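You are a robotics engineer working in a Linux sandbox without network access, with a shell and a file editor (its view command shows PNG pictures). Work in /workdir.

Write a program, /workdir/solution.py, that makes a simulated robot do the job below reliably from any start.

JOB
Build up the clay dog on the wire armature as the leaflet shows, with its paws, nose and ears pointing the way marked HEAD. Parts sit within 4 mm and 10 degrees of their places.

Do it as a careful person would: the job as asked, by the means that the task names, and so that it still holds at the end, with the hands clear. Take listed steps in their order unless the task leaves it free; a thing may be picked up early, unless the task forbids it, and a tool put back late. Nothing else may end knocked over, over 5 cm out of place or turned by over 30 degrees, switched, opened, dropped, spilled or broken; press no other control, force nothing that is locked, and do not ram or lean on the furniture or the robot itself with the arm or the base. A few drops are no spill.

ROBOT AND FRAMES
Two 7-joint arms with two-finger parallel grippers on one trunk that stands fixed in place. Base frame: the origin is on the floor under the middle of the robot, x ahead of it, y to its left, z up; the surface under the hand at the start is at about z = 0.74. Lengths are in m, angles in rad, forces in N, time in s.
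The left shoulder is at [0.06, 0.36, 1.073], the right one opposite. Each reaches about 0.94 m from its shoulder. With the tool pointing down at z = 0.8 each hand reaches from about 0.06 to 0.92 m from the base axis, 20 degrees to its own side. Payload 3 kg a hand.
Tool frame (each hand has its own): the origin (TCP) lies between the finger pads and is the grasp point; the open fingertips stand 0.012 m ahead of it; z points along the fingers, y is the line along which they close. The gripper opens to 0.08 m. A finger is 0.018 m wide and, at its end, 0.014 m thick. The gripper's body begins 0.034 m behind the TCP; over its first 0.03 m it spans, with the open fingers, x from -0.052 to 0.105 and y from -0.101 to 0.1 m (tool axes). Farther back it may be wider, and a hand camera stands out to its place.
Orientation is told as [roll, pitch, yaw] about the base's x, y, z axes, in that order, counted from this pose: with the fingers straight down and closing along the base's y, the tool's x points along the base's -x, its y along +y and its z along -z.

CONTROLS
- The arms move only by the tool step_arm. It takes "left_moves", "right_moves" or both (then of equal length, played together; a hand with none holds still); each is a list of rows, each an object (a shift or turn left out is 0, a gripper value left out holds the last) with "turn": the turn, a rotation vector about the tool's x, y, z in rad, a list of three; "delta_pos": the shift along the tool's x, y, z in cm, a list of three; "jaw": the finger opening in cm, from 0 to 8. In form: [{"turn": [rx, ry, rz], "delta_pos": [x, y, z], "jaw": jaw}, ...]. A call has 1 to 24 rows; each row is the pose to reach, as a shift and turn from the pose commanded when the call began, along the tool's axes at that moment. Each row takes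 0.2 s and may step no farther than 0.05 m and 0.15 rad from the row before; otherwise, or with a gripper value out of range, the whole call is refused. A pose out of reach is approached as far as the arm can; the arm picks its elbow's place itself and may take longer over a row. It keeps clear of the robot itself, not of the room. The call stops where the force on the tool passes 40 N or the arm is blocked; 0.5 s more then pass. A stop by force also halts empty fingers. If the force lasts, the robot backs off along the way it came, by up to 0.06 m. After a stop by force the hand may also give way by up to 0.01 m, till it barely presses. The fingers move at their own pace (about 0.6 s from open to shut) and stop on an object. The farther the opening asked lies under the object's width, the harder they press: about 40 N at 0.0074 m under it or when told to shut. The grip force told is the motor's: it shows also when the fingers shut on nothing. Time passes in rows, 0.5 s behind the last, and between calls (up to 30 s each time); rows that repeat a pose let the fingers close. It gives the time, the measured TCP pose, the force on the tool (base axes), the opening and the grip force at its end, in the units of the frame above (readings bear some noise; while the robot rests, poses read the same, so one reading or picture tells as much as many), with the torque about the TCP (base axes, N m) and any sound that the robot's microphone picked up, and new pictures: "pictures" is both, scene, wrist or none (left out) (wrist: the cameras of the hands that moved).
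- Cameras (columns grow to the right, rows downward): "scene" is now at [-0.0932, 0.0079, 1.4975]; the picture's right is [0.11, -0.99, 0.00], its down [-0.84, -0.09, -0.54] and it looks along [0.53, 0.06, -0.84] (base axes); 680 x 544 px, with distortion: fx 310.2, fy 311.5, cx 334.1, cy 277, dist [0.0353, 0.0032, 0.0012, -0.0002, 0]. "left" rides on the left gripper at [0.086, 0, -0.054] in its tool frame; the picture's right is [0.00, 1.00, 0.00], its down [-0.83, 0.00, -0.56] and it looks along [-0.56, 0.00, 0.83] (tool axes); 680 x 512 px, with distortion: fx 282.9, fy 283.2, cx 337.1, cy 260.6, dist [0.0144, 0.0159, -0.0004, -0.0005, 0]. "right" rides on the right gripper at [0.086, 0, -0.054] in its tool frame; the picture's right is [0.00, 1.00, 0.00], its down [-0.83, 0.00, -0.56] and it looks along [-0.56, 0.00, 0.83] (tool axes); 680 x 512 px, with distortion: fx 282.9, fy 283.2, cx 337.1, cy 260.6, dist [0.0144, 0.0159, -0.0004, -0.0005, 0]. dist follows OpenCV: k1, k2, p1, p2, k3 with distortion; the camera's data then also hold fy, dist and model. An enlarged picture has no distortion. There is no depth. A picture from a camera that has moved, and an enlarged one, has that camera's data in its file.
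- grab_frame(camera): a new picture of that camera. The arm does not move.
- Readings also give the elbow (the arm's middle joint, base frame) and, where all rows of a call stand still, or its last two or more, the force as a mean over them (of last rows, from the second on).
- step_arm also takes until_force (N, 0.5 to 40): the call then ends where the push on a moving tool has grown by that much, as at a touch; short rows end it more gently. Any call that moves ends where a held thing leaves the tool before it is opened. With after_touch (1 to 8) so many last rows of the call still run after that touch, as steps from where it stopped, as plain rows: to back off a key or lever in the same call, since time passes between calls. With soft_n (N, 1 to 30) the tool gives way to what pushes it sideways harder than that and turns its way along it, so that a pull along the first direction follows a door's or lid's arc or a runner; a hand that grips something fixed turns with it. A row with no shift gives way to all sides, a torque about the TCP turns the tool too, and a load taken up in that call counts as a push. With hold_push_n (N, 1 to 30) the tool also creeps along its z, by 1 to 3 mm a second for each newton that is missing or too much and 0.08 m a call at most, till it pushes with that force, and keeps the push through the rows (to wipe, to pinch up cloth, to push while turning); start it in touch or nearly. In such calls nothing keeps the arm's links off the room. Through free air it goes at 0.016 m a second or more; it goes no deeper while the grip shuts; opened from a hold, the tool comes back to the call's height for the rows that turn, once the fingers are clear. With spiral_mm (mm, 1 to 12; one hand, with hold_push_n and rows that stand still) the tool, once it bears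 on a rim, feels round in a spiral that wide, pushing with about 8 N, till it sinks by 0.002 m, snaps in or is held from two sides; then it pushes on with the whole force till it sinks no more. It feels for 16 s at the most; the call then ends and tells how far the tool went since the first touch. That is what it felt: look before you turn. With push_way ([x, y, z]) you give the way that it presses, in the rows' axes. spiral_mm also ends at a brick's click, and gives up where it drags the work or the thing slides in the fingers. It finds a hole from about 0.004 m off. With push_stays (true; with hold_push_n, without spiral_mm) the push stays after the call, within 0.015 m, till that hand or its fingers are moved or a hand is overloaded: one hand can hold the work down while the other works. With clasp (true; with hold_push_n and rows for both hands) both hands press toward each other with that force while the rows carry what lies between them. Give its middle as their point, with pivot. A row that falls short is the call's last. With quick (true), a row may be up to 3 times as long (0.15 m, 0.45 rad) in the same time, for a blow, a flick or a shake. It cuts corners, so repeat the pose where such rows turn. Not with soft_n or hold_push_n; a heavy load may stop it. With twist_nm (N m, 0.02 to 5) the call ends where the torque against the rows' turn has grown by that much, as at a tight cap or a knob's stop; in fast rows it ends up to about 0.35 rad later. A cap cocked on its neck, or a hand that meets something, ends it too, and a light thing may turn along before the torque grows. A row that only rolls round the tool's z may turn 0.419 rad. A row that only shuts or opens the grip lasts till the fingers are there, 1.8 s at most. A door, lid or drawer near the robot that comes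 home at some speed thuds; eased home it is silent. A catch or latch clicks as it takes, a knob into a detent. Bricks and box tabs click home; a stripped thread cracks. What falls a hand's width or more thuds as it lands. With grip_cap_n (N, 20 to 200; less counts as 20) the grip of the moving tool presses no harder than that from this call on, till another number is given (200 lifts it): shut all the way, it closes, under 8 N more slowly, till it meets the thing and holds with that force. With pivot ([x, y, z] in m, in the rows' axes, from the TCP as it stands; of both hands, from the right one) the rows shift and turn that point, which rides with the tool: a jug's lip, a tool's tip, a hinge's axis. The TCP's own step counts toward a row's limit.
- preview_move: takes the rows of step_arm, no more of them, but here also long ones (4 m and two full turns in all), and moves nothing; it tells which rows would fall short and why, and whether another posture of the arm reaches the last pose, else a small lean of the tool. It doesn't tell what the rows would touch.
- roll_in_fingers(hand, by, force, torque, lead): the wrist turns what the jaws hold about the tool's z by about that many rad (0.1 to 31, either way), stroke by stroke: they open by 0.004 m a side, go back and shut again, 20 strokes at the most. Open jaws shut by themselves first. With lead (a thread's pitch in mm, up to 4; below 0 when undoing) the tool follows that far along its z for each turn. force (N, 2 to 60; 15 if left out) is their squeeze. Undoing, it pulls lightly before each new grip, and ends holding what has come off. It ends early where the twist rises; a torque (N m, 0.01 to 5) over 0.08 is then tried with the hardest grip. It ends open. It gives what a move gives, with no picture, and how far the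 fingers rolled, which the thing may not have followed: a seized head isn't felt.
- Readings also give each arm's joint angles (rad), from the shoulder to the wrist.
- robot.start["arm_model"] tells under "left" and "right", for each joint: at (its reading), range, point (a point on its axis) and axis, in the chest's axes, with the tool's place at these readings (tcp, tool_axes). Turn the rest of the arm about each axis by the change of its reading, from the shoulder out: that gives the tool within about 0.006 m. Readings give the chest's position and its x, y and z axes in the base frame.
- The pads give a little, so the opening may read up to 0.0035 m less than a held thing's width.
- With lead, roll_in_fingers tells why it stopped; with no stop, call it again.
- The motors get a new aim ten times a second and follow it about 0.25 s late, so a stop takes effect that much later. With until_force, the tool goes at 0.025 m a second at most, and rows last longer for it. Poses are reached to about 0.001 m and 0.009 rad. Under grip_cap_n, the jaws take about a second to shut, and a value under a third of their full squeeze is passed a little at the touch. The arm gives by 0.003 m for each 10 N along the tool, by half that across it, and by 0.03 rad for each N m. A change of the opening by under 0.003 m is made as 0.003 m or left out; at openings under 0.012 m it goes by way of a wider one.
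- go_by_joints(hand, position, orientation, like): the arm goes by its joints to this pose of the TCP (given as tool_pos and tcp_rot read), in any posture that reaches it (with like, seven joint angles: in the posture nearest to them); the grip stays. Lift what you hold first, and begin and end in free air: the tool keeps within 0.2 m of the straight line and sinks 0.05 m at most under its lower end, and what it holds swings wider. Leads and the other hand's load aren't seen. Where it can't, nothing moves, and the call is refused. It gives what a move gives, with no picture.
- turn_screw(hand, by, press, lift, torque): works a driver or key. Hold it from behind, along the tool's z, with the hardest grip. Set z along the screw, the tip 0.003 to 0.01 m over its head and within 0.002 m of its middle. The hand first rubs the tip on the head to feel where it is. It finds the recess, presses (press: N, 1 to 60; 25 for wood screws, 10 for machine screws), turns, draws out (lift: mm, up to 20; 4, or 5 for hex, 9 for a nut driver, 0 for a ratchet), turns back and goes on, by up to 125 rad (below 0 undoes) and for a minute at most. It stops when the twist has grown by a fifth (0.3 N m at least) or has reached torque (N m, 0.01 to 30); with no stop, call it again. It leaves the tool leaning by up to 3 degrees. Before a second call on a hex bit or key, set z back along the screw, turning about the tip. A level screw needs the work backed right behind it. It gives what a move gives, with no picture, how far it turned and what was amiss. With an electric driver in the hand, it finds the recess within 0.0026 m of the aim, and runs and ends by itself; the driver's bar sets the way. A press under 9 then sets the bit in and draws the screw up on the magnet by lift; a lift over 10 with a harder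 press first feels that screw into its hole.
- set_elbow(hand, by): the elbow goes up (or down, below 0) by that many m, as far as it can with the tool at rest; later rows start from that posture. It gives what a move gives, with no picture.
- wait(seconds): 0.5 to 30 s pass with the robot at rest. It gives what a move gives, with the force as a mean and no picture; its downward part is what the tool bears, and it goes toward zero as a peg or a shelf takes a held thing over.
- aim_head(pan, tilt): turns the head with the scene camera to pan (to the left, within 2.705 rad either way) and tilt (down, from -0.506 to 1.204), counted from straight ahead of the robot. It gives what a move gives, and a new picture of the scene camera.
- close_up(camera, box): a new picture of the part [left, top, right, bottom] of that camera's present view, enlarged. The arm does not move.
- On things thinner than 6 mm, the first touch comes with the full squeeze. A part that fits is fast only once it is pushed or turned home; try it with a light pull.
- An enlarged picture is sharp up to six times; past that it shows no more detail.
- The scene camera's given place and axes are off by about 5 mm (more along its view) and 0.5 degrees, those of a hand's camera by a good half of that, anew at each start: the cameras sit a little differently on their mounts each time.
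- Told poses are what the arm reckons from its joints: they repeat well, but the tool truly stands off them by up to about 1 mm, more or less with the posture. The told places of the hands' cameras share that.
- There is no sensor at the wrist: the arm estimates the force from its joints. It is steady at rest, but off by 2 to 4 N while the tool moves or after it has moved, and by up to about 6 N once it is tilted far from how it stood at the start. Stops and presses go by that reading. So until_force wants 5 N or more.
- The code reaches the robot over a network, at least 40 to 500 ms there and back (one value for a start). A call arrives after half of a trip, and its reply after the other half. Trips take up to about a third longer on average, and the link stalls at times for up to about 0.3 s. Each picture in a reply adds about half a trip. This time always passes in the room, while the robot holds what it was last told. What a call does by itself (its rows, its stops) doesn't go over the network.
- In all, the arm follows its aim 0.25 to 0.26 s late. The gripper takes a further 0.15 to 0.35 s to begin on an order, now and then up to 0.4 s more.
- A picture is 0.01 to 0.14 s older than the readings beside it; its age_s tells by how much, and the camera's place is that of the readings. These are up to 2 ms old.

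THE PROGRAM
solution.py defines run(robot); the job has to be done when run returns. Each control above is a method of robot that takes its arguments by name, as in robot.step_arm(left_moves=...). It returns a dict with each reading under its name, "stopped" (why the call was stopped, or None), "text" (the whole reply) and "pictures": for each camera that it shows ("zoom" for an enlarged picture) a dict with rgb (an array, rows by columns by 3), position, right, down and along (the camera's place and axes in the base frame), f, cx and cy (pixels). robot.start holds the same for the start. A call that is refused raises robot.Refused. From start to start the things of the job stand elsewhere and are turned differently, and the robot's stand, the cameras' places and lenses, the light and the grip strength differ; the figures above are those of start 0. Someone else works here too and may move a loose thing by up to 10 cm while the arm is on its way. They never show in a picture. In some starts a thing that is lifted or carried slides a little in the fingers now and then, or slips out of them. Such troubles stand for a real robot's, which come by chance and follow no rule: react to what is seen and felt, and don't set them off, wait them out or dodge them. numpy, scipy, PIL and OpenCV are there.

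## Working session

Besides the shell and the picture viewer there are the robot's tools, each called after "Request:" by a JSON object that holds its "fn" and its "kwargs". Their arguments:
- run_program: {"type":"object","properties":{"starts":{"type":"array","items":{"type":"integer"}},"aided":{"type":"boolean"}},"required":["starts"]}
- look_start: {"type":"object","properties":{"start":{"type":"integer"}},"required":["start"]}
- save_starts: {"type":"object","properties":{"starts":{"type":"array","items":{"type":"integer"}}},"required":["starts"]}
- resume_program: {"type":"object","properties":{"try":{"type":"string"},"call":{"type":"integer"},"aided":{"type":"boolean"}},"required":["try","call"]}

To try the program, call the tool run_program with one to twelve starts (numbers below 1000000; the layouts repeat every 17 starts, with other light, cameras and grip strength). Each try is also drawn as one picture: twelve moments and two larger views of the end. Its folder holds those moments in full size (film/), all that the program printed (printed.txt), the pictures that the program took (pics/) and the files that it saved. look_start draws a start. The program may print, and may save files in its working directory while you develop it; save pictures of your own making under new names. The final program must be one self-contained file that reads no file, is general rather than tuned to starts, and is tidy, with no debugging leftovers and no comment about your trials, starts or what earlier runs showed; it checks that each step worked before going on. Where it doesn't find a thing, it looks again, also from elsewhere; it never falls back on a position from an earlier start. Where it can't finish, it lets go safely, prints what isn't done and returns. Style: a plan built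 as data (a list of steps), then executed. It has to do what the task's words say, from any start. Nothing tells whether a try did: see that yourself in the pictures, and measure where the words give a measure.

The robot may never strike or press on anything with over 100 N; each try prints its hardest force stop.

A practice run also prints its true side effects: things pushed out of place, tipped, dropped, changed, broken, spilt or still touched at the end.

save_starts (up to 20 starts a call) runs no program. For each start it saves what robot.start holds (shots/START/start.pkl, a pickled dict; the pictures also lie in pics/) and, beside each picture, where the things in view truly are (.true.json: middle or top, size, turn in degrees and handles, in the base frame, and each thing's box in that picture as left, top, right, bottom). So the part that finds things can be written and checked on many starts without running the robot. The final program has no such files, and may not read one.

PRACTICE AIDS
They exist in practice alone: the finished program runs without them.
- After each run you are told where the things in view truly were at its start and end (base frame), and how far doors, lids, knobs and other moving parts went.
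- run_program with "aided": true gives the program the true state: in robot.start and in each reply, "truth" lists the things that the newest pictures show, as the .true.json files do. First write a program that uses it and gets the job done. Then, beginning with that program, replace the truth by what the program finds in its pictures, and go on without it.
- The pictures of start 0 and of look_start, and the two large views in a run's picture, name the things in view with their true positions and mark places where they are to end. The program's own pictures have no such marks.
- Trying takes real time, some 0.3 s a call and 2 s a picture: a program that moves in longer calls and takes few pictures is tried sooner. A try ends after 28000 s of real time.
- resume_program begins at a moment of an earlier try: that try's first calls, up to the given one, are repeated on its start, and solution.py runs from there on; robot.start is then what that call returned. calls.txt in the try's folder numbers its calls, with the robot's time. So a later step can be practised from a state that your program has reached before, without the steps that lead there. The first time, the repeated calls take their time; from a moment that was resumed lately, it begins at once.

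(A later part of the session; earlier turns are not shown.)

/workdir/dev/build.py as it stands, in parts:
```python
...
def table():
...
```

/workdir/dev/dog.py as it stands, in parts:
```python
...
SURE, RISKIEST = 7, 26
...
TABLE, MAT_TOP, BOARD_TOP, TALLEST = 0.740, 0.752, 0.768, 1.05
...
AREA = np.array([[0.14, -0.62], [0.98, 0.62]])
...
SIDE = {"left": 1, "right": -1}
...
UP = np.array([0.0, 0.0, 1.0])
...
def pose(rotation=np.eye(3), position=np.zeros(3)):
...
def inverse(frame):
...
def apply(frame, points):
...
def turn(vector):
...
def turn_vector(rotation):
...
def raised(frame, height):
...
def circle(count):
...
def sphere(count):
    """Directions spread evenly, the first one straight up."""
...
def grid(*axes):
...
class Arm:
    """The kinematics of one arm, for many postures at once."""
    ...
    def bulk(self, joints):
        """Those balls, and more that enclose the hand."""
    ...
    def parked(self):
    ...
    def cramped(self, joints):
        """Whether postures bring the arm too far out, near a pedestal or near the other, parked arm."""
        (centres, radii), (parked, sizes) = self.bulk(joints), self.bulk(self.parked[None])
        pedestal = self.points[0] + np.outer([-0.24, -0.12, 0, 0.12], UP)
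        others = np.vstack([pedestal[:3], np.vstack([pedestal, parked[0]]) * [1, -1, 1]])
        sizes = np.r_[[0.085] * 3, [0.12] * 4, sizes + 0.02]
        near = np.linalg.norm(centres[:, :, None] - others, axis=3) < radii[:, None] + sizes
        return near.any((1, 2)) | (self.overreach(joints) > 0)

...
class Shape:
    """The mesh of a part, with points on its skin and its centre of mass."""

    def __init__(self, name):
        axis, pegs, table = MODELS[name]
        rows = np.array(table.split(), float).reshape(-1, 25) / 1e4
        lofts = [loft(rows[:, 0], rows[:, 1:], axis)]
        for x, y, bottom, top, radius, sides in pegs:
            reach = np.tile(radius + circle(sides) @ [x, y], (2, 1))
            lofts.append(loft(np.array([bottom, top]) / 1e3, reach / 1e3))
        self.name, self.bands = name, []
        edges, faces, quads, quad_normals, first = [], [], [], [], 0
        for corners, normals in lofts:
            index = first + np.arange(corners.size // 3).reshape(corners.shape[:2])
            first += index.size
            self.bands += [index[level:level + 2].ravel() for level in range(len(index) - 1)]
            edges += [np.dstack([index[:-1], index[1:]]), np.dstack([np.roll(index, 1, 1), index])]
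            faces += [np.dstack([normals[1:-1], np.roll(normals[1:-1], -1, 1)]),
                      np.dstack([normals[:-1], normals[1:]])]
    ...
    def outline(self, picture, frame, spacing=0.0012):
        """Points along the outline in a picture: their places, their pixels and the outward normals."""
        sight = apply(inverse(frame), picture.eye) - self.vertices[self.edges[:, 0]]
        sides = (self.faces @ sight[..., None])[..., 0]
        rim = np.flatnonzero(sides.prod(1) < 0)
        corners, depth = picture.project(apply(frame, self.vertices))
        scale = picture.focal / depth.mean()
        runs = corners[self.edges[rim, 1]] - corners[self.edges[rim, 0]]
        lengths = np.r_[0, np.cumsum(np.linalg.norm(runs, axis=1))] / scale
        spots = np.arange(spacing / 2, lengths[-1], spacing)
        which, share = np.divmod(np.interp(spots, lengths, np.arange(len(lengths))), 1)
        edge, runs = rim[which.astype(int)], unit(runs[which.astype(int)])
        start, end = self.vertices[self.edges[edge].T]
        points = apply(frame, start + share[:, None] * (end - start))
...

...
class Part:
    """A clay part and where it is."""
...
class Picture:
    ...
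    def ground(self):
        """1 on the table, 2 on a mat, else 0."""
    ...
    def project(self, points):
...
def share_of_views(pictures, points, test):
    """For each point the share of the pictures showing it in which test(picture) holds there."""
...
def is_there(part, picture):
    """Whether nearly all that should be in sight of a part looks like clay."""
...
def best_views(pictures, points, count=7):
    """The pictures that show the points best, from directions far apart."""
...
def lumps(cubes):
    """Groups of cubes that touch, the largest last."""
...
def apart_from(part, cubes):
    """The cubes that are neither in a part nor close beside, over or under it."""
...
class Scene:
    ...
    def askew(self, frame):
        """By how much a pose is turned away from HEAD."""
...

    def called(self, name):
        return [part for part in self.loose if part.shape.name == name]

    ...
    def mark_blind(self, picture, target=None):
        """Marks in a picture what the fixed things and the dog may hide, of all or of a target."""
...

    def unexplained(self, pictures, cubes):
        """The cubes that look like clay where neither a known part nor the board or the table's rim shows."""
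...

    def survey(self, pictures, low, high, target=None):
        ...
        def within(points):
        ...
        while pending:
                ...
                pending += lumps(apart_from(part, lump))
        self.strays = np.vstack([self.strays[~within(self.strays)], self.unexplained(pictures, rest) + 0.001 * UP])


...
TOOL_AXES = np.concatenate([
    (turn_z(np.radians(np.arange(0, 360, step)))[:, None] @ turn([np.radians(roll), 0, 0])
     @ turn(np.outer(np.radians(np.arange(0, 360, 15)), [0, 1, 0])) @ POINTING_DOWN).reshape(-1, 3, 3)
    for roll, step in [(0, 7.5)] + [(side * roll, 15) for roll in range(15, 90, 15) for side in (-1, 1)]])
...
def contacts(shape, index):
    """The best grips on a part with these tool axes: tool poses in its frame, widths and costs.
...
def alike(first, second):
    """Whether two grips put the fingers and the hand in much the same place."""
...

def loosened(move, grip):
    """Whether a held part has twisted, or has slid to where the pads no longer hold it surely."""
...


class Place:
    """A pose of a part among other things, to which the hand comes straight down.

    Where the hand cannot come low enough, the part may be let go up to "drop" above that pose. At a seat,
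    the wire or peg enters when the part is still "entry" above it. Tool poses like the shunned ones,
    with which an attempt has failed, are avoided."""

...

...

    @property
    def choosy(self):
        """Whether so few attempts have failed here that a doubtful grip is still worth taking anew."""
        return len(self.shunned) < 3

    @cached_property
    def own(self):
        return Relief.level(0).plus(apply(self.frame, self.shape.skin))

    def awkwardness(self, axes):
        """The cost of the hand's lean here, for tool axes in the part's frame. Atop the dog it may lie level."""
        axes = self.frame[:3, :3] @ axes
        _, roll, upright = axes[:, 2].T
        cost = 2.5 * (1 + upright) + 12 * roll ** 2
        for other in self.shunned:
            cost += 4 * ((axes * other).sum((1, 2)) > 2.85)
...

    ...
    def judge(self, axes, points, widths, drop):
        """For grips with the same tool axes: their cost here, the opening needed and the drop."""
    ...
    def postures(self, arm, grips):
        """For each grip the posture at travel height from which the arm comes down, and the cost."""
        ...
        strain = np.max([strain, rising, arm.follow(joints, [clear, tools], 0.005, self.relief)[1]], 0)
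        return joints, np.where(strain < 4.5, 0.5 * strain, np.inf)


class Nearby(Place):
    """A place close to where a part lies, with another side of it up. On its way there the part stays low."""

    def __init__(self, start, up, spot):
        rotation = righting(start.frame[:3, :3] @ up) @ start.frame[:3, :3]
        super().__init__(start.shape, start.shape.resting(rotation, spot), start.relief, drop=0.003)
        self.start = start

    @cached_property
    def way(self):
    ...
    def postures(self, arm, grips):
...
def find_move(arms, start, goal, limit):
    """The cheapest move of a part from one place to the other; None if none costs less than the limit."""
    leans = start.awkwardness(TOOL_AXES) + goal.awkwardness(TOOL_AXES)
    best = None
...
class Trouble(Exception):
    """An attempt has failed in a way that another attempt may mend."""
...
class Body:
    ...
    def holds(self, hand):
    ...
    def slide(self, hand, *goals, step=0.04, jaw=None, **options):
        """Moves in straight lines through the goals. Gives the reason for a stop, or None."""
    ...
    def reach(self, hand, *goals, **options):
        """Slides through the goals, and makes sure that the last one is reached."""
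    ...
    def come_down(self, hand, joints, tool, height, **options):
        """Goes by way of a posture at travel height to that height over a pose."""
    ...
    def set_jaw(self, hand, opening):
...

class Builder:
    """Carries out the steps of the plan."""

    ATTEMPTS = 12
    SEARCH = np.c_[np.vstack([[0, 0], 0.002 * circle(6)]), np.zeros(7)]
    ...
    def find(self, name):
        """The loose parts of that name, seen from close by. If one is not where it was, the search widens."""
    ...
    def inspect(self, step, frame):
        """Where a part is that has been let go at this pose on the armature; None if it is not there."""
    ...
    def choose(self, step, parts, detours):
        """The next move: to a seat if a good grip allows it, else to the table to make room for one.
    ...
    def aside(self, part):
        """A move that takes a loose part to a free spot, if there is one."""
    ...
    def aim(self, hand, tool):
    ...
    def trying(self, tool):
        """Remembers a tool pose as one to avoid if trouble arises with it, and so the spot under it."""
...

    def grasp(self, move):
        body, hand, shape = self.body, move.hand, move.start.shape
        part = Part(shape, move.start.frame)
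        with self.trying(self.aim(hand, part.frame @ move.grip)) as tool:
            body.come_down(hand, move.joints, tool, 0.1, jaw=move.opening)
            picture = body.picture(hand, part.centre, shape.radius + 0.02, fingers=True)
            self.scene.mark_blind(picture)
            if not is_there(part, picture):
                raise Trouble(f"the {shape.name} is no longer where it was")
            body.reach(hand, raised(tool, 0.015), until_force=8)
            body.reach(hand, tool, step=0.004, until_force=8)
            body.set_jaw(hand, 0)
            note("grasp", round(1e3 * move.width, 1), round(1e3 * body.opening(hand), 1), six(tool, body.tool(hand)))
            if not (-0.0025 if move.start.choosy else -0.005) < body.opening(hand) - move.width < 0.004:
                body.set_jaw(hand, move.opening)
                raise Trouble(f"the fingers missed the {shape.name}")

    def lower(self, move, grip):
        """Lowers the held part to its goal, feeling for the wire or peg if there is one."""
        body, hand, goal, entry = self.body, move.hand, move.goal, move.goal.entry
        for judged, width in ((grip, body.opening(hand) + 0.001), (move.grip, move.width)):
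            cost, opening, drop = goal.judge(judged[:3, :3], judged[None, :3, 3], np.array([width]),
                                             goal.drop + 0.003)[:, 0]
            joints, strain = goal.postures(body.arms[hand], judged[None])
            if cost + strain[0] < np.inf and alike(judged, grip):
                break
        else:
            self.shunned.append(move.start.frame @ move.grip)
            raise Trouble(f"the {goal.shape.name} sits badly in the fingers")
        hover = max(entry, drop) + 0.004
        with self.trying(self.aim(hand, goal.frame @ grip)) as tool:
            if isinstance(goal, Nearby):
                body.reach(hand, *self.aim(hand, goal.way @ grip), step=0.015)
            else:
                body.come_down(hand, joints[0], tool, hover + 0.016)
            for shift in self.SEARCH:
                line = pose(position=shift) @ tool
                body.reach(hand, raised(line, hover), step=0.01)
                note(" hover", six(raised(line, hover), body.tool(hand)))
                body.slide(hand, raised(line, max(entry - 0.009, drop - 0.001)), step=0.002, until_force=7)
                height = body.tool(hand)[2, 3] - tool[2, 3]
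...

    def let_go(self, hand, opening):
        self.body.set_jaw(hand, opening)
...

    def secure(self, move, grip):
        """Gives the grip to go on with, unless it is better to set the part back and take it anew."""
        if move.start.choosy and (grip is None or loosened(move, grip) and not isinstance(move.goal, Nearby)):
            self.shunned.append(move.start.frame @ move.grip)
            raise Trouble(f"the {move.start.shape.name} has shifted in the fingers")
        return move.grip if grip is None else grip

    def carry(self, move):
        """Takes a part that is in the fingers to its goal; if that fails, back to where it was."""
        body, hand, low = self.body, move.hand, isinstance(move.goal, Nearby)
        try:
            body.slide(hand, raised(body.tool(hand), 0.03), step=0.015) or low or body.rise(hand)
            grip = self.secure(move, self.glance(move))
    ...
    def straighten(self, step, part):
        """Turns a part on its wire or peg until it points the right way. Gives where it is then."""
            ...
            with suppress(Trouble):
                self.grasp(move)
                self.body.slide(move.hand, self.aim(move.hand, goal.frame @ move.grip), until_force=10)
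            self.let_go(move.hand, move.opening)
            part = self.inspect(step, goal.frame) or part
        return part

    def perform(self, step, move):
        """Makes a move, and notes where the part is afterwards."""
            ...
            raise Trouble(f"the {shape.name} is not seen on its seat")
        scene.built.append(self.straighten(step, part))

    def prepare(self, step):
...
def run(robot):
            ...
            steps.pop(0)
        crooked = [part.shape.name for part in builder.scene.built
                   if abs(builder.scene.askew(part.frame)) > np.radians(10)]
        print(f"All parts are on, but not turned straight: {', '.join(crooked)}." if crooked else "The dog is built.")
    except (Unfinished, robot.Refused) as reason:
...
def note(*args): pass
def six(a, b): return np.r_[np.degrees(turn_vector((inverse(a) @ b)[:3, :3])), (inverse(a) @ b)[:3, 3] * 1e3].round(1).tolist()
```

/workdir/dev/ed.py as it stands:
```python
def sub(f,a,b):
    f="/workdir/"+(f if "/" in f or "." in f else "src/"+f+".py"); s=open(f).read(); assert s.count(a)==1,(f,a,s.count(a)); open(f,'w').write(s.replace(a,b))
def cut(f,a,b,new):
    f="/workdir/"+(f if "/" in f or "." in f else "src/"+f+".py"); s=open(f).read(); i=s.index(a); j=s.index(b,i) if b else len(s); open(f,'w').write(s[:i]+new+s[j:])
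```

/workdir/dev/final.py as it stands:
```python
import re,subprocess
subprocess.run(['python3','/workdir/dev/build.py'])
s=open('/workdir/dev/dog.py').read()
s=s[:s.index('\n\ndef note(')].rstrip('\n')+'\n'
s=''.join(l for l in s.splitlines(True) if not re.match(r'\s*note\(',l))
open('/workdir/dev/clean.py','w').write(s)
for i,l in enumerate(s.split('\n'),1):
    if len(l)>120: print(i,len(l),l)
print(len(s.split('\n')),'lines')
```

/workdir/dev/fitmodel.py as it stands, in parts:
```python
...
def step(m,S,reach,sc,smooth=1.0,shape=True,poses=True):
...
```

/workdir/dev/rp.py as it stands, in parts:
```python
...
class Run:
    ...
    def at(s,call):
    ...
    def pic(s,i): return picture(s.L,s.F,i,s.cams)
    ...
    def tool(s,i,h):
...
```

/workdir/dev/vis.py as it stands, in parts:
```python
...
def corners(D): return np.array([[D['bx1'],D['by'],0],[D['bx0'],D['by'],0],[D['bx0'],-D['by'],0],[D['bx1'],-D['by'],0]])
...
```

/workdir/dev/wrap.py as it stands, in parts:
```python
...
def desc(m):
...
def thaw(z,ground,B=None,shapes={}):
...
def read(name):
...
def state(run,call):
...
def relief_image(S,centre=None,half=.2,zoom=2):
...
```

```bash
cd /workdir/dev; export OMP_NUM_THREADS=1 OPENBLAS_NUM_THREADS=1; cat > o5.py <<'E'
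import wrap,glob,numpy as np,collections
from dog import *
good=[];bad=[]
for d in sorted(glob.glob('/workdir/runs/0[12][5-8]_start*')+glob.glob('/workdir/runs/022_start*')):
    try: L=wrap.read(d+'/rec.pkl'); A={h:Arm(L[0][2],h) for h in SIDE}
    except Exception: continue
    for i,(n,kw,r) in enumerate(L):
        if n=='step_arm' and not isinstance(r,str):
            h='left' if 'left_moves' in kw else 'right'; q=np.array(r[h+'_joint angles']); a=A[h]
            if r[h+'_tool_pos'][1]*SIDE[h]>0: continue
            c,rad=a.bulk(q[None]); ped=(a.points[0]+np.outer([-.24,-.12,0,.12],UP))*[1,-1,1]; pk,sz=a.bulk(a.parked[None])
            g=np.linalg.norm(c[0][:,None]-ped,axis=2)-rad[:,None]
            g2=(np.linalg.norm(c[0][:,None]-pk[0]*[1,-1,1],axis=2)-rad[:,None]-sz).min()
            (bad if 'other arm' in r['text'] else good).append((g.min(),*np.unravel_index(g.argmin(),g.shape),g2))
print(np.round(bad,3)*[1000,1,1,1000]); good=np.array(good); print(len(good),np.sort(good[:,0])[:40]*1000)
E
python3 o5.py | cut -c1-250 | tail -30
```

```text
[[132.   1.   3. 197.]
 [132.   1.   3. 197.]
 [128.   1.   2. 187.]
 [128.   1.   2. 187.]
 [145.   1.   2. 220.]
 [145.   1.   2. 220.]
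 [128.   1.   2. 191.]
 [128.   1.   2. 191.]
 [128.   1.   3. 191.]
 [127.   1.   3. 190.]
 [145.   1.   2. 268.]
 [145.   1.   2. 268.]
 [124.   1.   3. 190.]
 [124.   1.   3. 190.]
 [127.   1.   2. 197.]
 [127.   1.   2. 198.]
 [131.   1.   3. 199.]
 [131.   1.   3. 199.]]
5710 [115.5 116.2 117.4 119.5 120.2 121.2 121.7 121.9 122.  122.2 122.2 122.4 122.4 122.4 122.4 122.5 122.8 122.8 122.8 122.8 122.8 122.8 123.1 124.  124.1 124.5 124.5 124.6 124.6 124.7 124.7 124.9 124.9
 124.9 125.  125.2 125.2 125.7 125.9 126.1]
```

```bash
cd /workdir; diff -r src src_026 && echo same; grep -n "Traceback" -A24 runs/026_start224/log.txt | cut -c1-160 | tail -22; grep -B6 "Traceback" runs/026_start224/log.txt | cut -c1-220 | head -8
```

```text
same
159-         ~~~~~~~^^^
160-  File "/workdir/dev/dog.py", line 2047, in run
161-    builder.build(steps[0])
162-    ~~~~~~~~~~~~~^^^^^^^^^^
163-  File "/workdir/dev/dog.py", line 2022, in build
164-    self.perform(step, move)
165-    ~~~~~~~~~~~~^^^^^^^^^^^^
166-  File "/workdir/dev/dog.py", line 1992, in perform
167-    self.carry(move)
168-    ~~~~~~~~~~^^^^^^
169-  File "/workdir/dev/dog.py", line 1956, in carry
170-    grip = self.secure(move, self.glance(move))
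171-                             ~~~~~~~~~~~^^^^^^
172-  File "/workdir/dev/dog.py", line 1752, in glance
173-    part = fit_held(move.start.shape, [picture], move.grip, [inverse(move.grip)])
174-  File "/workdir/dev/dog.py", line 850, in fit_held
175-    fits += [fit_part(shape, pictures, frame, reaches=(0.012, 0.012, 0.008, 0.005, 0.003, 0.002, 0.001))
176-             ~~~~~~~~^^^^^^^^^^^^^^^^^^^^^^^^^^^^^^^^^^^^^^^^^^^^^^^^^^^^^^^^^^^^^^^^^^^^^^^^^^^^^^^^^^^
177-  File "/workdir/dev/dog.py", line 823, in fit_part
178-    points, planes, seen, empty = outline_edges(shape, picture, middle @ back, reach, on_clay)
179-                                  ~~~~~~~~~~~~~^^^^^^^^^^^^^^^^^^^^^^^^^^^^^^^^^^^^^^^^^^^^^^^
180-  File "/workdir/dev/dog.py", line 788, in outline_edges
1294 2214s c190  peck 8.8 [-2.4, 1.1, -4.5]
1295 2215s c190  down 0 [0.1, -0.2, 0.3, -0.4, 0.2, -1.5]
1318 2250s c191 inspect ribcage [0.1, -0.6, -0.6, 0.9, 0.1, 0.6] 0.72
1318 2250s c191 ATTEMPT back strip
1334 2276s c194 move back strip seat 5.2 r w28 | (0.715 -0.254) up  1 tilt +0 roll -1 az 153 c0.0 drop0 | (0.549 -0.064) up  0 tilt +0 roll +0 az  82 c0.0 drop0
1342 2296s c194 grasp 27.9 25.8 [0.0, -0.1, -0.1, 0.3, 0.2, 0.3]
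1346 2301s c194 Traceback (most recent call last):
```

```bash
cd /workdir/dev; export OMP_NUM_THREADS=1 OPENBLAS_NUM_THREADS=1; cat > o6.py <<'E'
from rp import *
R=Run('226'); B=R.at(272); S=B.scene
spot=np.array([.509,-.174,.755]); print(S.ground.at(spot))
P=[R.pic(i) for i in R.F if i<215]
ims=[]
for p in best_views(P,spot+.01*sphere(20),8):
    u,d=p.project(spot); h=int(.05*p.focal/d); im=np.pad(p.rgb,((400,400),(400,400),(0,0))).copy(); u=u.astype(int)+400
    cl=np.pad(p.clay,400)
    a=im[u[1]-h:u[1]+h,u[0]-h:u[0]+h]; b=a.copy(); b[cl[u[1]-h:u[1]+h,u[0]-h:u[0]+h]>2]=[255,0,0]
    ims.append(np.vstack([cv2.resize(x,(200,200)) for x in(a,b)]))
rel=wrap.relief_image(S,spot,.1,2)[...,::-1]
cv2.imwrite('/workdir/v/a.png',np.hstack(ims[:6]+[rel])[...,::-1])
E
python3 o6.py
```

```text
0.752
```

View /workdir/v/a.png

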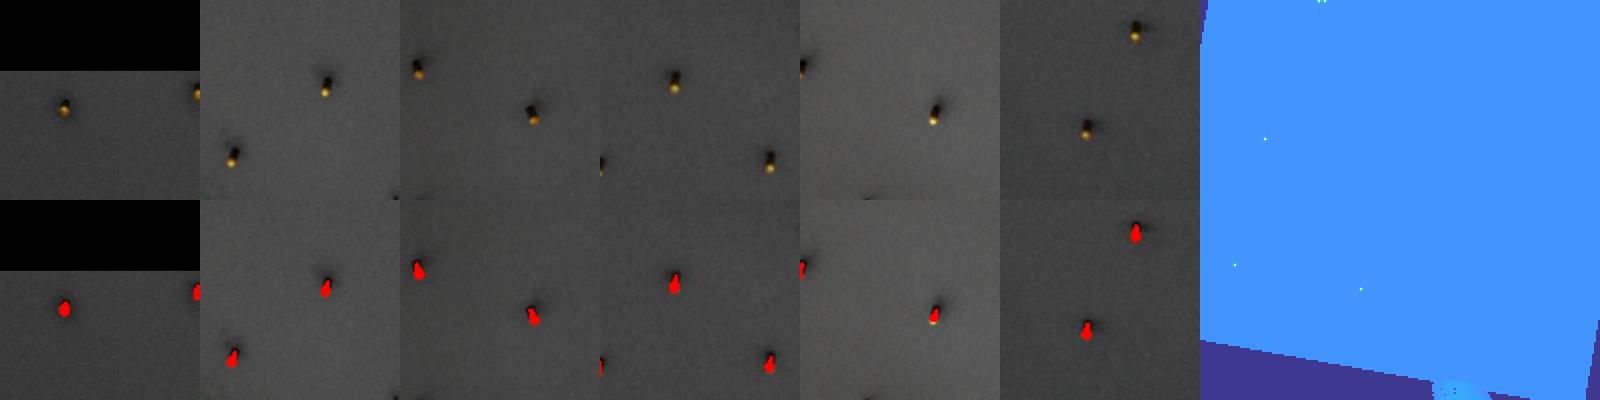

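```bash
cd /workdir/dev; export OMP_NUM_THREADS=1 OPENBLAS_NUM_THREADS=1; cat > e27.py <<'E'
from ed import *
# outline guard
sub('c_shape','''        corners, depth = picture.project(apply(frame, self.vertices))
        scale =''','''        corners, depth = picture.project(apply(frame, self.vertices))
        if depth.min() < 0.015:
            return np.zeros((0, 3)), np.zeros((0, 2)), np.zeros((0, 2))
        scale =''')
sub('c_shape','''    """The mesh of a part, with points on its skin and its centre of mass."""''',
'''    """The mesh of a part, with points on its skin, its centre of mass, and the grips that have failed on it."""''')
sub('c_shape','self.name, self.bands = name, []','self.name, self.bands, self.faults = name, [], []')
sub('a_head','[0.085] * 3, [0.12] * 4','[0.085] * 3, [0.135] * 4')
# pins
sub('f_scene','''    def unexplained(self''','''    def pins(self, pictures, low, high):
        """Points halfway up the thin brass pins on the mats, between two corners."""
        cells = grid(*map(np.arange, low, high, [0.001] * 2), [MAT_TOP + 0.005]).reshape(-1, 3)
        cells = cells[np.abs(self.ground.at(cells) - MAT_TOP) < 0.001]
        return cells[share_of_views(pictures, cells, lambda picture: picture.clay > 2) > 0.7]

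    def unexplained(self''')
sub('f_scene','''        self.strays = np.vstack([self.strays[~within(self.strays)], self.unexplained(pictures, rest) + 0.001 * UP])''',
'''        self.strays = np.vstack([self.strays[~within(self.strays)], self.unexplained(pictures, rest) + 0.001 * UP,
                                 self.unexplained(pictures, self.pins(pictures, low, high)) + 0.004 * UP])''')
# blame
sub('k_plan','''    @property
    def choosy(self):
        """Whether so few attempts have failed here that a doubtful grip is still worth taking anew."""
        return len(self.shunned) < 3
''','''    @property
    def faults(self):
        """The moves whose grip has failed on such a part, lying as it does here."""
        return [move for move in self.shape.faults if move.start.frame[2, :3] @ self.frame[2, :3] > 0.95]

    @property
    def choosy(self):
        """Whether so few grips have failed that a doubtful one is still worth taking anew."""
        return len(self.faults) < 3

    def distrust(self, axes):
        """The cost of grips like those that have failed. The surer a grip, the likelier that it was chance."""
        return sum(move.cost / 2.5 * (np.abs(axes[..., 1] @ move.grip[:3, 1]) + axes[..., 2] @ move.grip[:3, 2] > 1.9)
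                   for move in self.faults)
''')
sub('k_plan','''    the wire or peg enters when the part is still "entry" above it. Tool poses like the shunned ones,
    with which an attempt has failed, are avoided."""''','''    the wire or peg enters when the part is still "entry" above it. Tool poses like the shunned ones,
    which the hand has failed to reach, are avoided."""''')
sub('k_plan','leans = start.awkwardness(TOOL_AXES) + goal.awkwardness(TOOL_AXES)','leans = start.awkwardness(TOOL_AXES) + start.distrust(TOOL_AXES) + goal.awkwardness(TOOL_AXES)')
sub('k_plan','''        return joints, np.where(strain < 4.5, 0.5 * strain, np.inf)


class Nearby''','''        return joints, np.where(strain < 4.5, 0.5 * strain, np.inf)

    def adapted(self, change):
        """This place as a goal for a part that has moved in the fingers by that change."""
        return self


class Nearby''')
sub('k_plan','''        self.start = start

''','''        self.start, self.up, self.spot = start, up, spot

    def adapted(self, change):
        return Nearby(Place(self.shape, self.start.frame @ change, self.relief), self.up, self.spot)

''')
# handling
cut('p_build','    def grasp(self, move):','    def let_go(','''    def grasp(self, move):
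        body, hand, shape = self.body, move.hand, move.start.shape
        part = Part(shape, move.start.frame)
        with self.trying(self.aim(hand, part.frame @ move.grip)) as tool:
            body.come_down(hand, move.joints, tool, 0.1, jaw=move.opening)
            picture = body.picture(hand, part.centre, shape.radius + 0.02, fingers=True)
            self.scene.mark_blind(picture)
            if not is_there(part, picture):
                raise Trouble(f"the {shape.name} is no longer where it was")
            body.reach(hand, raised(tool, 0.015), until_force=8)
            body.reach(hand, tool, step=0.004, until_force=8)
        body.set_jaw(hand, 0)
        note("grasp", round(1e3 * move.width, 1), round(1e3 * body.opening(hand), 1), six(tool, body.tool(hand)))

    def arrival(self, move, grip):
        """The goal, grip, posture, opening and drop with which to deliver a part that is held like that.

        If the hand has no room for the true grip, it arrives as planned: at a seat only if the two are alike."""
        body, hand, planned = self.body, move.hand, move.grip
        options = [(move.goal.adapted(planned @ inverse(grip)), grip, body.opening(hand) + 0.001, grip)]
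        if alike(planned, grip):
            options.append((move.goal, planned, move.width, grip))
        elif not move.goal.entry and not swung(planned, grip):
            options.append((move.goal, planned, move.width, planned))
        for goal, judged, width, used in options:
            cost, opening, drop = goal.judge(judged[:3, :3], judged[None, :3, 3], np.array([width]),
                                             goal.drop + 0.003)[:, 0]
            joints, strain = goal.postures(body.arms[hand], judged[None])
            if cost + strain[0] < np.inf:
                note(" arrival", judged is grip, used is grip)
                return goal, used, joints[0], opening, drop
        raise fault(move, f"the {move.start.shape.name} sits badly in the fingers")

    def lower(self, move, grip):
        """Lowers the held part to its goal, feeling for the wire or peg if there is one."""
        body, hand, entry = self.body, move.hand, move.goal.entry
        goal, grip, joints, opening, drop = self.arrival(move, grip)
        hover = max(entry, drop) + 0.004 if entry else 0.016
        with self.trying(self.aim(hand, goal.frame @ grip)) as tool:
            if isinstance(goal, Nearby):
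                body.reach(hand, *self.aim(hand, goal.way @ grip), step=0.015)
            else:
                body.come_down(hand, joints, tool, hover + 0.016)
            for shift in self.SEARCH:
                line = pose(position=shift) @ tool
                body.reach(hand, raised(line, hover), step=0.01)
                note(" hover", six(raised(line, hover), body.tool(hand)))
                body.slide(hand, raised(line, max(entry - 0.009, drop - 0.001)), step=0.002, until_force=7)
                height = body.tool(hand)[2, 3] - tool[2, 3]
                note(" peck", round(1e3 * (entry - height), 1), body.reading[hand + "_wrist_force"])
                if not body.holds(hand):
                    raise Trouble(f"the {goal.shape.name} slipped")
                if not entry or height < entry - 0.004:
                    break
                body.reach(hand, raised(body.tool(hand), 0.004), step=0.01)
            else:
                return False
            for slack in (0.001, 0.01, 0.01, 0.01) if entry else (0.005,):
                if body.tool(hand)[2, 3] > tool[2, 3] + drop + slack:
                    body.slide(hand, raised(line, drop - 0.001), step=0.005, until_force=10 if entry else 7)
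                    note(" down", round(1e3 * drop), six(raised(line, drop - 0.001), body.tool(hand)))
        self.let_go(hand, opening)
        return True

''')
cut('p_build','    def secure(self','    def carry(','''    def secure(self, move, grip):
        """Gives the grip to go on with, unless it is better to set the part back and take it anew."""
        if move.start.choosy and (grip is None or loosened(move, grip) and not isinstance(move.goal, Nearby)):
            raise fault(move, f"the {move.start.shape.name} has shifted in the fingers")
        return move.grip if grip is None else grip

''')
sub('p_build','''        body, hand, low = self.body, move.hand, isinstance(move.goal, Nearby)
        try:
''','''        body, hand, low = self.body, move.hand, isinstance(move.goal, Nearby)
        try:
''')
sub('p_build','''        self.grasp(move)
        try:
            self.carry(move)''','''        self.grasp(move)
        if not (-0.0025 if move.start.choosy else -0.005) < self.body.opening(move.hand) - move.width < 0.004:
            self.let_go(move.hand, move.opening)
            raise fault(move, f"the fingers missed the {shape.name}")
        try:
            self.carry(move)''')
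sub('p_build','''        scene.built.append(self.straighten(step, part))
''','''        part = self.straighten(step, part)
        if scene.crooked(part) and self.take_off(step, part):
            raise Trouble(f"the {shape.name} could not be turned straight")
        scene.built.append(part)

    def take_off(self, step, part):
        """Lifts a part off its wire or peg again and sets it down on the table. Tells whether it is off."""
        move = self.aside(part)
        if move:
            with suppress(Trouble):
                self.perform(step, move)
        return bool(move) and not self.inspect(step, part.frame)
''')
sub('p_build','''        crooked = [part.shape.name for part in builder.scene.built
                   if abs(builder.scene.askew(part.frame)) > np.radians(10)]
''','''        crooked = [part.shape.name for part in builder.scene.built if builder.scene.crooked(part)]
''')
sub('f_scene','''    def called(self''','''    def crooked(self, part):
        return abs(self.askew(part.frame)) > np.radians(9)

    def called(self''')
sub('p_build','ATTEMPTS = 12','ATTEMPTS = 16')
sub('p_build','''class Builder:''','''def fault(move, reason):
    """Notes that the grip of a move has failed. Gives the trouble to raise."""
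    move.start.shape.faults.append(move)
    return Trouble(reason)


class Builder:''')
cut('k_plan','def loosened(','class Place','''def swung(first, second):
    """Whether two grips are turned far against each other."""
    return np.linalg.norm(turn_vector(first[:3, :3].T @ second[:3, :3])) > 0.35


def loosened(move, grip):
    """Whether a held part has swung, or has slid to where the pads no longer hold it surely."""
    axes, change = move.grip[:3, :3], inverse(move.grip) @ grip
    points, _, costs = contacts(move.start.shape, int((TOOL_AXES * axes).sum((1, 2)).argmax()))
    near = np.linalg.norm((points - grip[:3, 3]) @ axes[:, ::2], axis=1) < 0.0022
    slid = np.linalg.norm(change[[0, 2], 3]) > 0.0025 and not (costs[near] < SURE).any()
    return slid or swung(move.grip, grip)


''')
E
python3 e27.py && python3 final.py && python3 lint.py
cat > o7.py <<'E'
from rp import *
import time
ims=[]
for run in ('226','232','222','228'):
    R=Run(run); B=R.at(300); S=B.scene; (c,name,z),g=wrap.state(R.dir,260); B=wrap.thaw(z,g); S=B.scene
    first=wrap.read(R.dir+'/states.pkl')[0]; B=wrap.thaw(first[2],g); S=B.scene
    P=[R.pic(i) for i in R.F if i<first[0]][:36]
    for p in P: S.mark_blind(p)
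    t=time.time(); pins=S.unexplained(P,S.pins(P,AREA[0]+.03,AREA[1]-.03)); print(run,len(S.strays),len(pins),[len(l) for l in lumps(pins)],round(time.time()-t,1))
    S.strays=np.vstack([S.strays,pins]); im=wrap.relief_image(S,None,zoom=1).copy()
    for l in lumps(pins):
        i,j=((l.mean(0)[:2]-AREA[0])*1000).astype(int); cv2.circle(im,(im.shape[1]-1-j,im.shape[0]-1-i),7,(0,0,255),2)
    ims.append(cv2.resize(im,None,fx=.6,fy=.6,interpolation=cv2.INTER_AREA))
cv2.imwrite('/workdir/v/a.png',np.vstack([np.hstack(ims[:2]),np.hstack(ims[2:])]))
E
python3 o7.py
```

```text
2119 lines; longest 127
2105 lines
unused def run
adapted {'change'}
postures {'arm'}
[]
226 60 151 [1, 3, 4, 6, 8, 9, 9, 9, 12, 13, 15, 19, 21, 22] 0.5
232 48 139 [1, 3, 3, 5, 5, 6, 6, 7, 8, 11, 19, 20, 21, 24] 0.5
222 60 132 [4, 6, 8, 8, 9, 9, 11, 11, 11, 15, 20, 20] 0.5
228 80 189 [1, 1, 1, 1, 1, 2, 2, 3, 3, 3, 4, 7, 8, 9, 9, 10, 11, 11, 12, 14, 15, 19, 21, 21] 0.5
```

View /workdir/v/a.png

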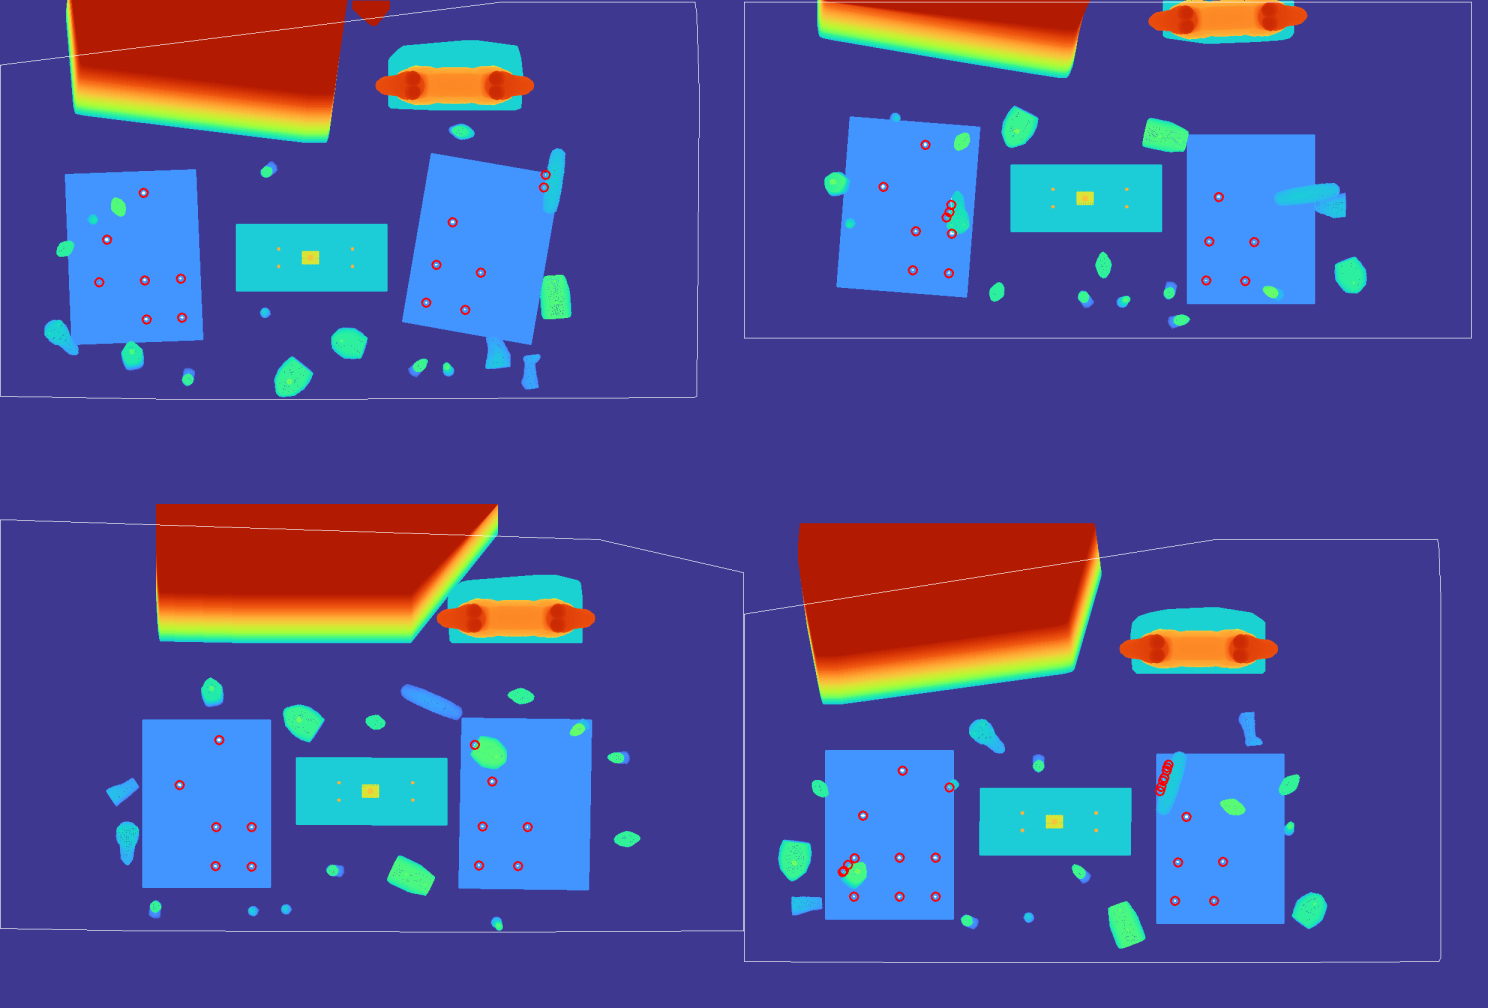

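```bash
cd /workdir/dev; export OMP_NUM_THREADS=1 OPENBLAS_NUM_THREADS=1; cat > e28.py <<'E'
from ed import *
cut('f_scene','    def pins(self','    def unexplained(self','''    def pins(self, pictures, low, high):
        """Points near the tops of the thin brass pins on the mats, between two corners."""
        cells = grid(*map(np.arange, low, high, [0.001] * 2), [MAT_TOP + 0.005]).reshape(-1, 3)
        cells = cells[np.abs(self.ground.at(cells) - MAT_TOP) < 0.001]
        cells = cells[share_of_views(pictures, cells, lambda picture: picture.clay > 2) > 0.7]
        for part in self.loose:
            cells = apart_from(part, cells)
        return cells + 0.003 * UP

''')
sub('f_scene','''        self.strays = np.vstack([self.strays[~within(self.strays)], self.unexplained(pictures, rest) + 0.001 * UP,
                                 self.unexplained(pictures, self.pins(pictures, low, high)) + 0.004 * UP])''',
'''        rest = np.vstack([rest, self.pins(pictures, low, high)])
        self.strays = np.vstack([self.strays[~within(self.strays)], self.unexplained(pictures, rest) + 0.001 * UP])''')
E
python3 e28.py && python3 final.py && python3 lint.py; python3 o7.py
cat > o8.py <<'E'
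from rp import *
# close surveys: pins found around lying parts
for run,call in (('232',700),('228',820),('226',840),('221',1216),('222',300)):
    R=Run(run); B=R.at(call); S=B.scene; n=len(S.strays); t=time.time()
    parts=B.find(R.step.part); print(run,R.step.part,len(parts),n,len(S.strays),[len(l) for l in lumps(S.strays)],round(time.time()-t))
E
sed -i '1a import time' o8.py; python3 o8.py
```

```text
2122 lines; longest 127
2108 lines
unused def run
adapted {'change'}
postures {'arm'}
[]
226 60 144 [1, 6, 8, 9, 9, 9, 12, 13, 15, 19, 21, 22] 0.5
232 48 91 [1, 3, 5, 5, 6, 6, 7, 8, 11, 19, 20] 0.5
222 60 124 [4, 6, 8, 9, 9, 11, 11, 11, 15, 20, 20] 0.5
228 80 167 [7, 8, 9, 9, 10, 11, 11, 12, 14, 15, 19, 21, 21] 0.5
232 thigh 2 64 64 [2, 2, 3, 4, 5, 7, 9, 9, 11, 12] 3
228 upper foreleg 2 91 91 [1, 1, 1, 3, 4, 4, 4, 4, 6, 8, 9, 9, 12, 12, 13] 1
226 thigh 2 78 78 [1, 2, 2, 2, 4, 4, 5, 6, 10, 13, 14, 15] 1
221 ribcage 1 83 83 [1, 1, 2, 4, 5, 5, 5, 9, 11, 12, 13, 15] 1
222 front paw 1 60 60 [2, 2, 3, 4, 4, 5, 5, 6, 7, 9, 13] 1
```

```bash
cd /workdir/dev; export OMP_NUM_THREADS=1 OPENBLAS_NUM_THREADS=1; cat > o9.py <<'E'
from rp import *
import time,dog
dog.note=lambda *a:print('   ',*a)
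for run,call,six6,op in (('221',1389,[58.3, 6.7, 1.2, -6.3, 45.0, 32.4],.0698),('221',1422,[25.4, 3.9, 3.0, -5.2, 25.6, 8.0],.0704),('228',835,[-1.2, 0.4, 12.4, 0.3, -0.5, -0.3],.022),('226',1090,[-5.9, 1.0, -2.7, -1.9, -4.6, 2.3],.0391),('232',977,[-2.8, -6.2, 1.1, 5.2, -2.3, -1.9],.038),('232',1067,[-0.3, -1.2, -4.9, 0.9, 0.1, -0.7],.037)):
    R=Run(run); B=R.at(call); S=B.scene
    parts=B.find(R.step.part); m=B.choose(R.step,parts,[]); print(run,type(m.goal).__name__,wrap.desc(m))
    grip=inverse(inverse(m.grip)@pose(turn(np.radians(six6[:3])),np.array(six6[3:])/1e3))
    B.body.opening=lambda h:op
    try:
        goal,used,j,o,d=B.arrival(m,grip); print('     ok',wrap.desc(m._replace(start=goal.start,goal=goal,grip=used)),o,d)
    except Trouble as t: print('    ',t)
    for s in B.shapes.values(): s.faults.clear()
E
python3 o9.py
```

```text
221 Nearby 14.6 r w71 | (0.351 -0.463) up112 tilt+52 roll +4 az  58 c0.7 drop0 | (0.432 -0.452) up  8 tilt-52 roll +1 az  64 c0.9 drop1
     arrival True True
     ok 14.6 r w71 | (0.354 -0.450) up 53 tilt+52 roll +4 az  58 c0.7 drop0 | (0.432 -0.452) up  8 tilt +7 roll +1 az  60 c0.7 drop0 0.07980000000000001 0.0
221 Place 5.1 r w66 | (0.350 -0.458) up 80 tilt+20 roll -4 az  57 c0.0 drop0 | (0.321 0.072) up 80 tilt+20 roll -4 az -33 c0.0 drop0
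     the ribcage sits badly in the fingers
228 Nearby 15.9 r w23 | (0.576 -0.399) up 86 tilt-25 roll+17 az  92 c2.2 drop0 | (0.574 -0.424) up  3 tilt+57 roll +1 az  77 c0.0 drop0
     arrival True True
     ok 15.9 r w23 | (0.576 -0.398) up 87 tilt-25 roll+17 az  92 c0.0 drop0 | (0.574 -0.424) up  3 tilt+58 roll +1 az  77 c0.3 drop1 0.035 0.001211007496247472
226 Nearby 10.7 r w39 | (0.415 -0.426) up 82 tilt-19 roll +8 az  34 c0.0 drop0 | (0.557 -0.351) up  0 tilt+60 roll-15 az  40 c0.0 drop0
     arrival True True
     ok 10.7 r w39 | (0.411 -0.426) up 77 tilt-19 roll +8 az  34 c0.0 drop0 | (0.557 -0.351) up  0 tilt+54 roll-16 az  40 cinf drop0 0.0601 0.0
232 Nearby 8.2 r w38 | (0.579 -0.484) up 79 tilt+49 roll +1 az -52 c0.0 drop0 | (0.659 -0.492) up  0 tilt-30 roll-15 az -64 c0.0 drop0
     arrival True True
     ok 8.2 r w38 | (0.573 -0.484) up 80 tilt+49 roll +1 az -52 c0.0 drop0 | (0.658 -0.491) up  0 tilt-31 roll -8 az -59 c0.0 drop0 0.059 0.0
232 Nearby 12.1 r w38 | (0.572 -0.486) up 86 tilt+43 roll -9 az -28 c0.0 drop0 | (0.729 -0.478) up  0 tilt-45 roll-15 az -50 c0.1 drop0
     arrival True True
     ok 12.1 r w38 | (0.571 -0.486) up 87 tilt+43 roll -9 az -28 c0.0 drop0 | (0.729 -0.478) up  0 tilt-46 roll-14 az -50 c0.2 drop1 0.057999999999999996 0.0008960652373105598
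```

```bash
cd /workdir; for d in runs/01[5-9]* runs/02*; do l=$(grep -h "Stopped\|not turned\|Error" $d/printed.txt 2>/dev/null | tail -1 | cut -c1-110); [ -n "$l" ] && echo "${d#runs/} L$(( ${d##*start} % 17 )) slips=$(grep -c slipped $d/printed.txt) $l"; done; echo; cat runs/0[12]*/printed.txt | grep -c "dog is built"; cat runs/01[5-9]*/printed.txt runs/02*/printed.txt | grep -o "the [a-z ]* slipped" | sort | uniq -c
```

```text
015_start119 L0 slips=0 1988 Stopped, as the neck was not found. Not done: neck, head, ear.
015_start124 L5 slips=1 1470 Stopped, as the thigh was not found. Not done: thigh, rump, breast, ribcage, back strip, tail, neck, head
015_start127 L8 slips=0 1317 Stopped, as the breast was not found. Not done: breast, ribcage, back strip, tail, neck, head, ear.
015_start130 L11 slips=0 714 Stopped, as the hind paw was not found. Not done: hind paw, upper foreleg, thigh, rump, breast, ribcage, b
015_start131 L12 slips=0 1510 Stopped, as the back strip was not found. Not done: back strip, tail, neck, head, ear.
016_start140 L4 slips=0 2113 Stopped, as the ear could not be put on. Not done: ear.
016_start144 L8 slips=0 1692 Stopped, as the head could not be put on. Not done: head, ear.
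017_start156 L3 slips=0 1443 Stopped, as the back strip was not found. Not done: back strip, tail, neck, head, ear.
017_start168 L15 slips=0 1300 Stopped, as the breast could not be put on. Not done: breast, ribcage, back strip, tail, neck, head, ear.
018_start170 L0 slips=0 2777 Stopped, as the ear could not be put on. Not done: ear.
021_start196 L9 slips=1 Stopped, as the thigh was not found. Not done: thigh, rump, breast, ribcage, back strip, tail, neck, head, ear
023_start205 L1 slips=1 Stopped, as the back strip was not found. Not done: back strip, tail, neck, head, ear.
023_start212 L8 slips=0 Stopped, as the head was not found. Not done: head, ear.
026_start221 L0 slips=2 1710 Stopped, as the ribcage could not be put on. Not done: ribcage, back strip, tail, neck, head, ear.
026_start224 L3 slips=0 IndexError: index 264 is out of bounds for axis 0 with size 264
026_start230 L9 slips=2 2197 All parts are on, but not turned straight: hind paw.

49
      3 the breast slipped
      1 the front paw slipped
      1 the head slipped
      2 the hind paw slipped
      1 the neck slipped
      1 the ribcage slipped
      2 the rump slipped
      8 the thigh slipped
      2 the upper foreleg slipped
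```

```bash
cd /workdir; cp -r src src_027; cd dev; python3 final.py >/dev/null; cat ../solution.py
```

```text
import sys; sys.path.insert(0,'/workdir/dev')
import wrap
def run(robot): wrap.main(robot)
```

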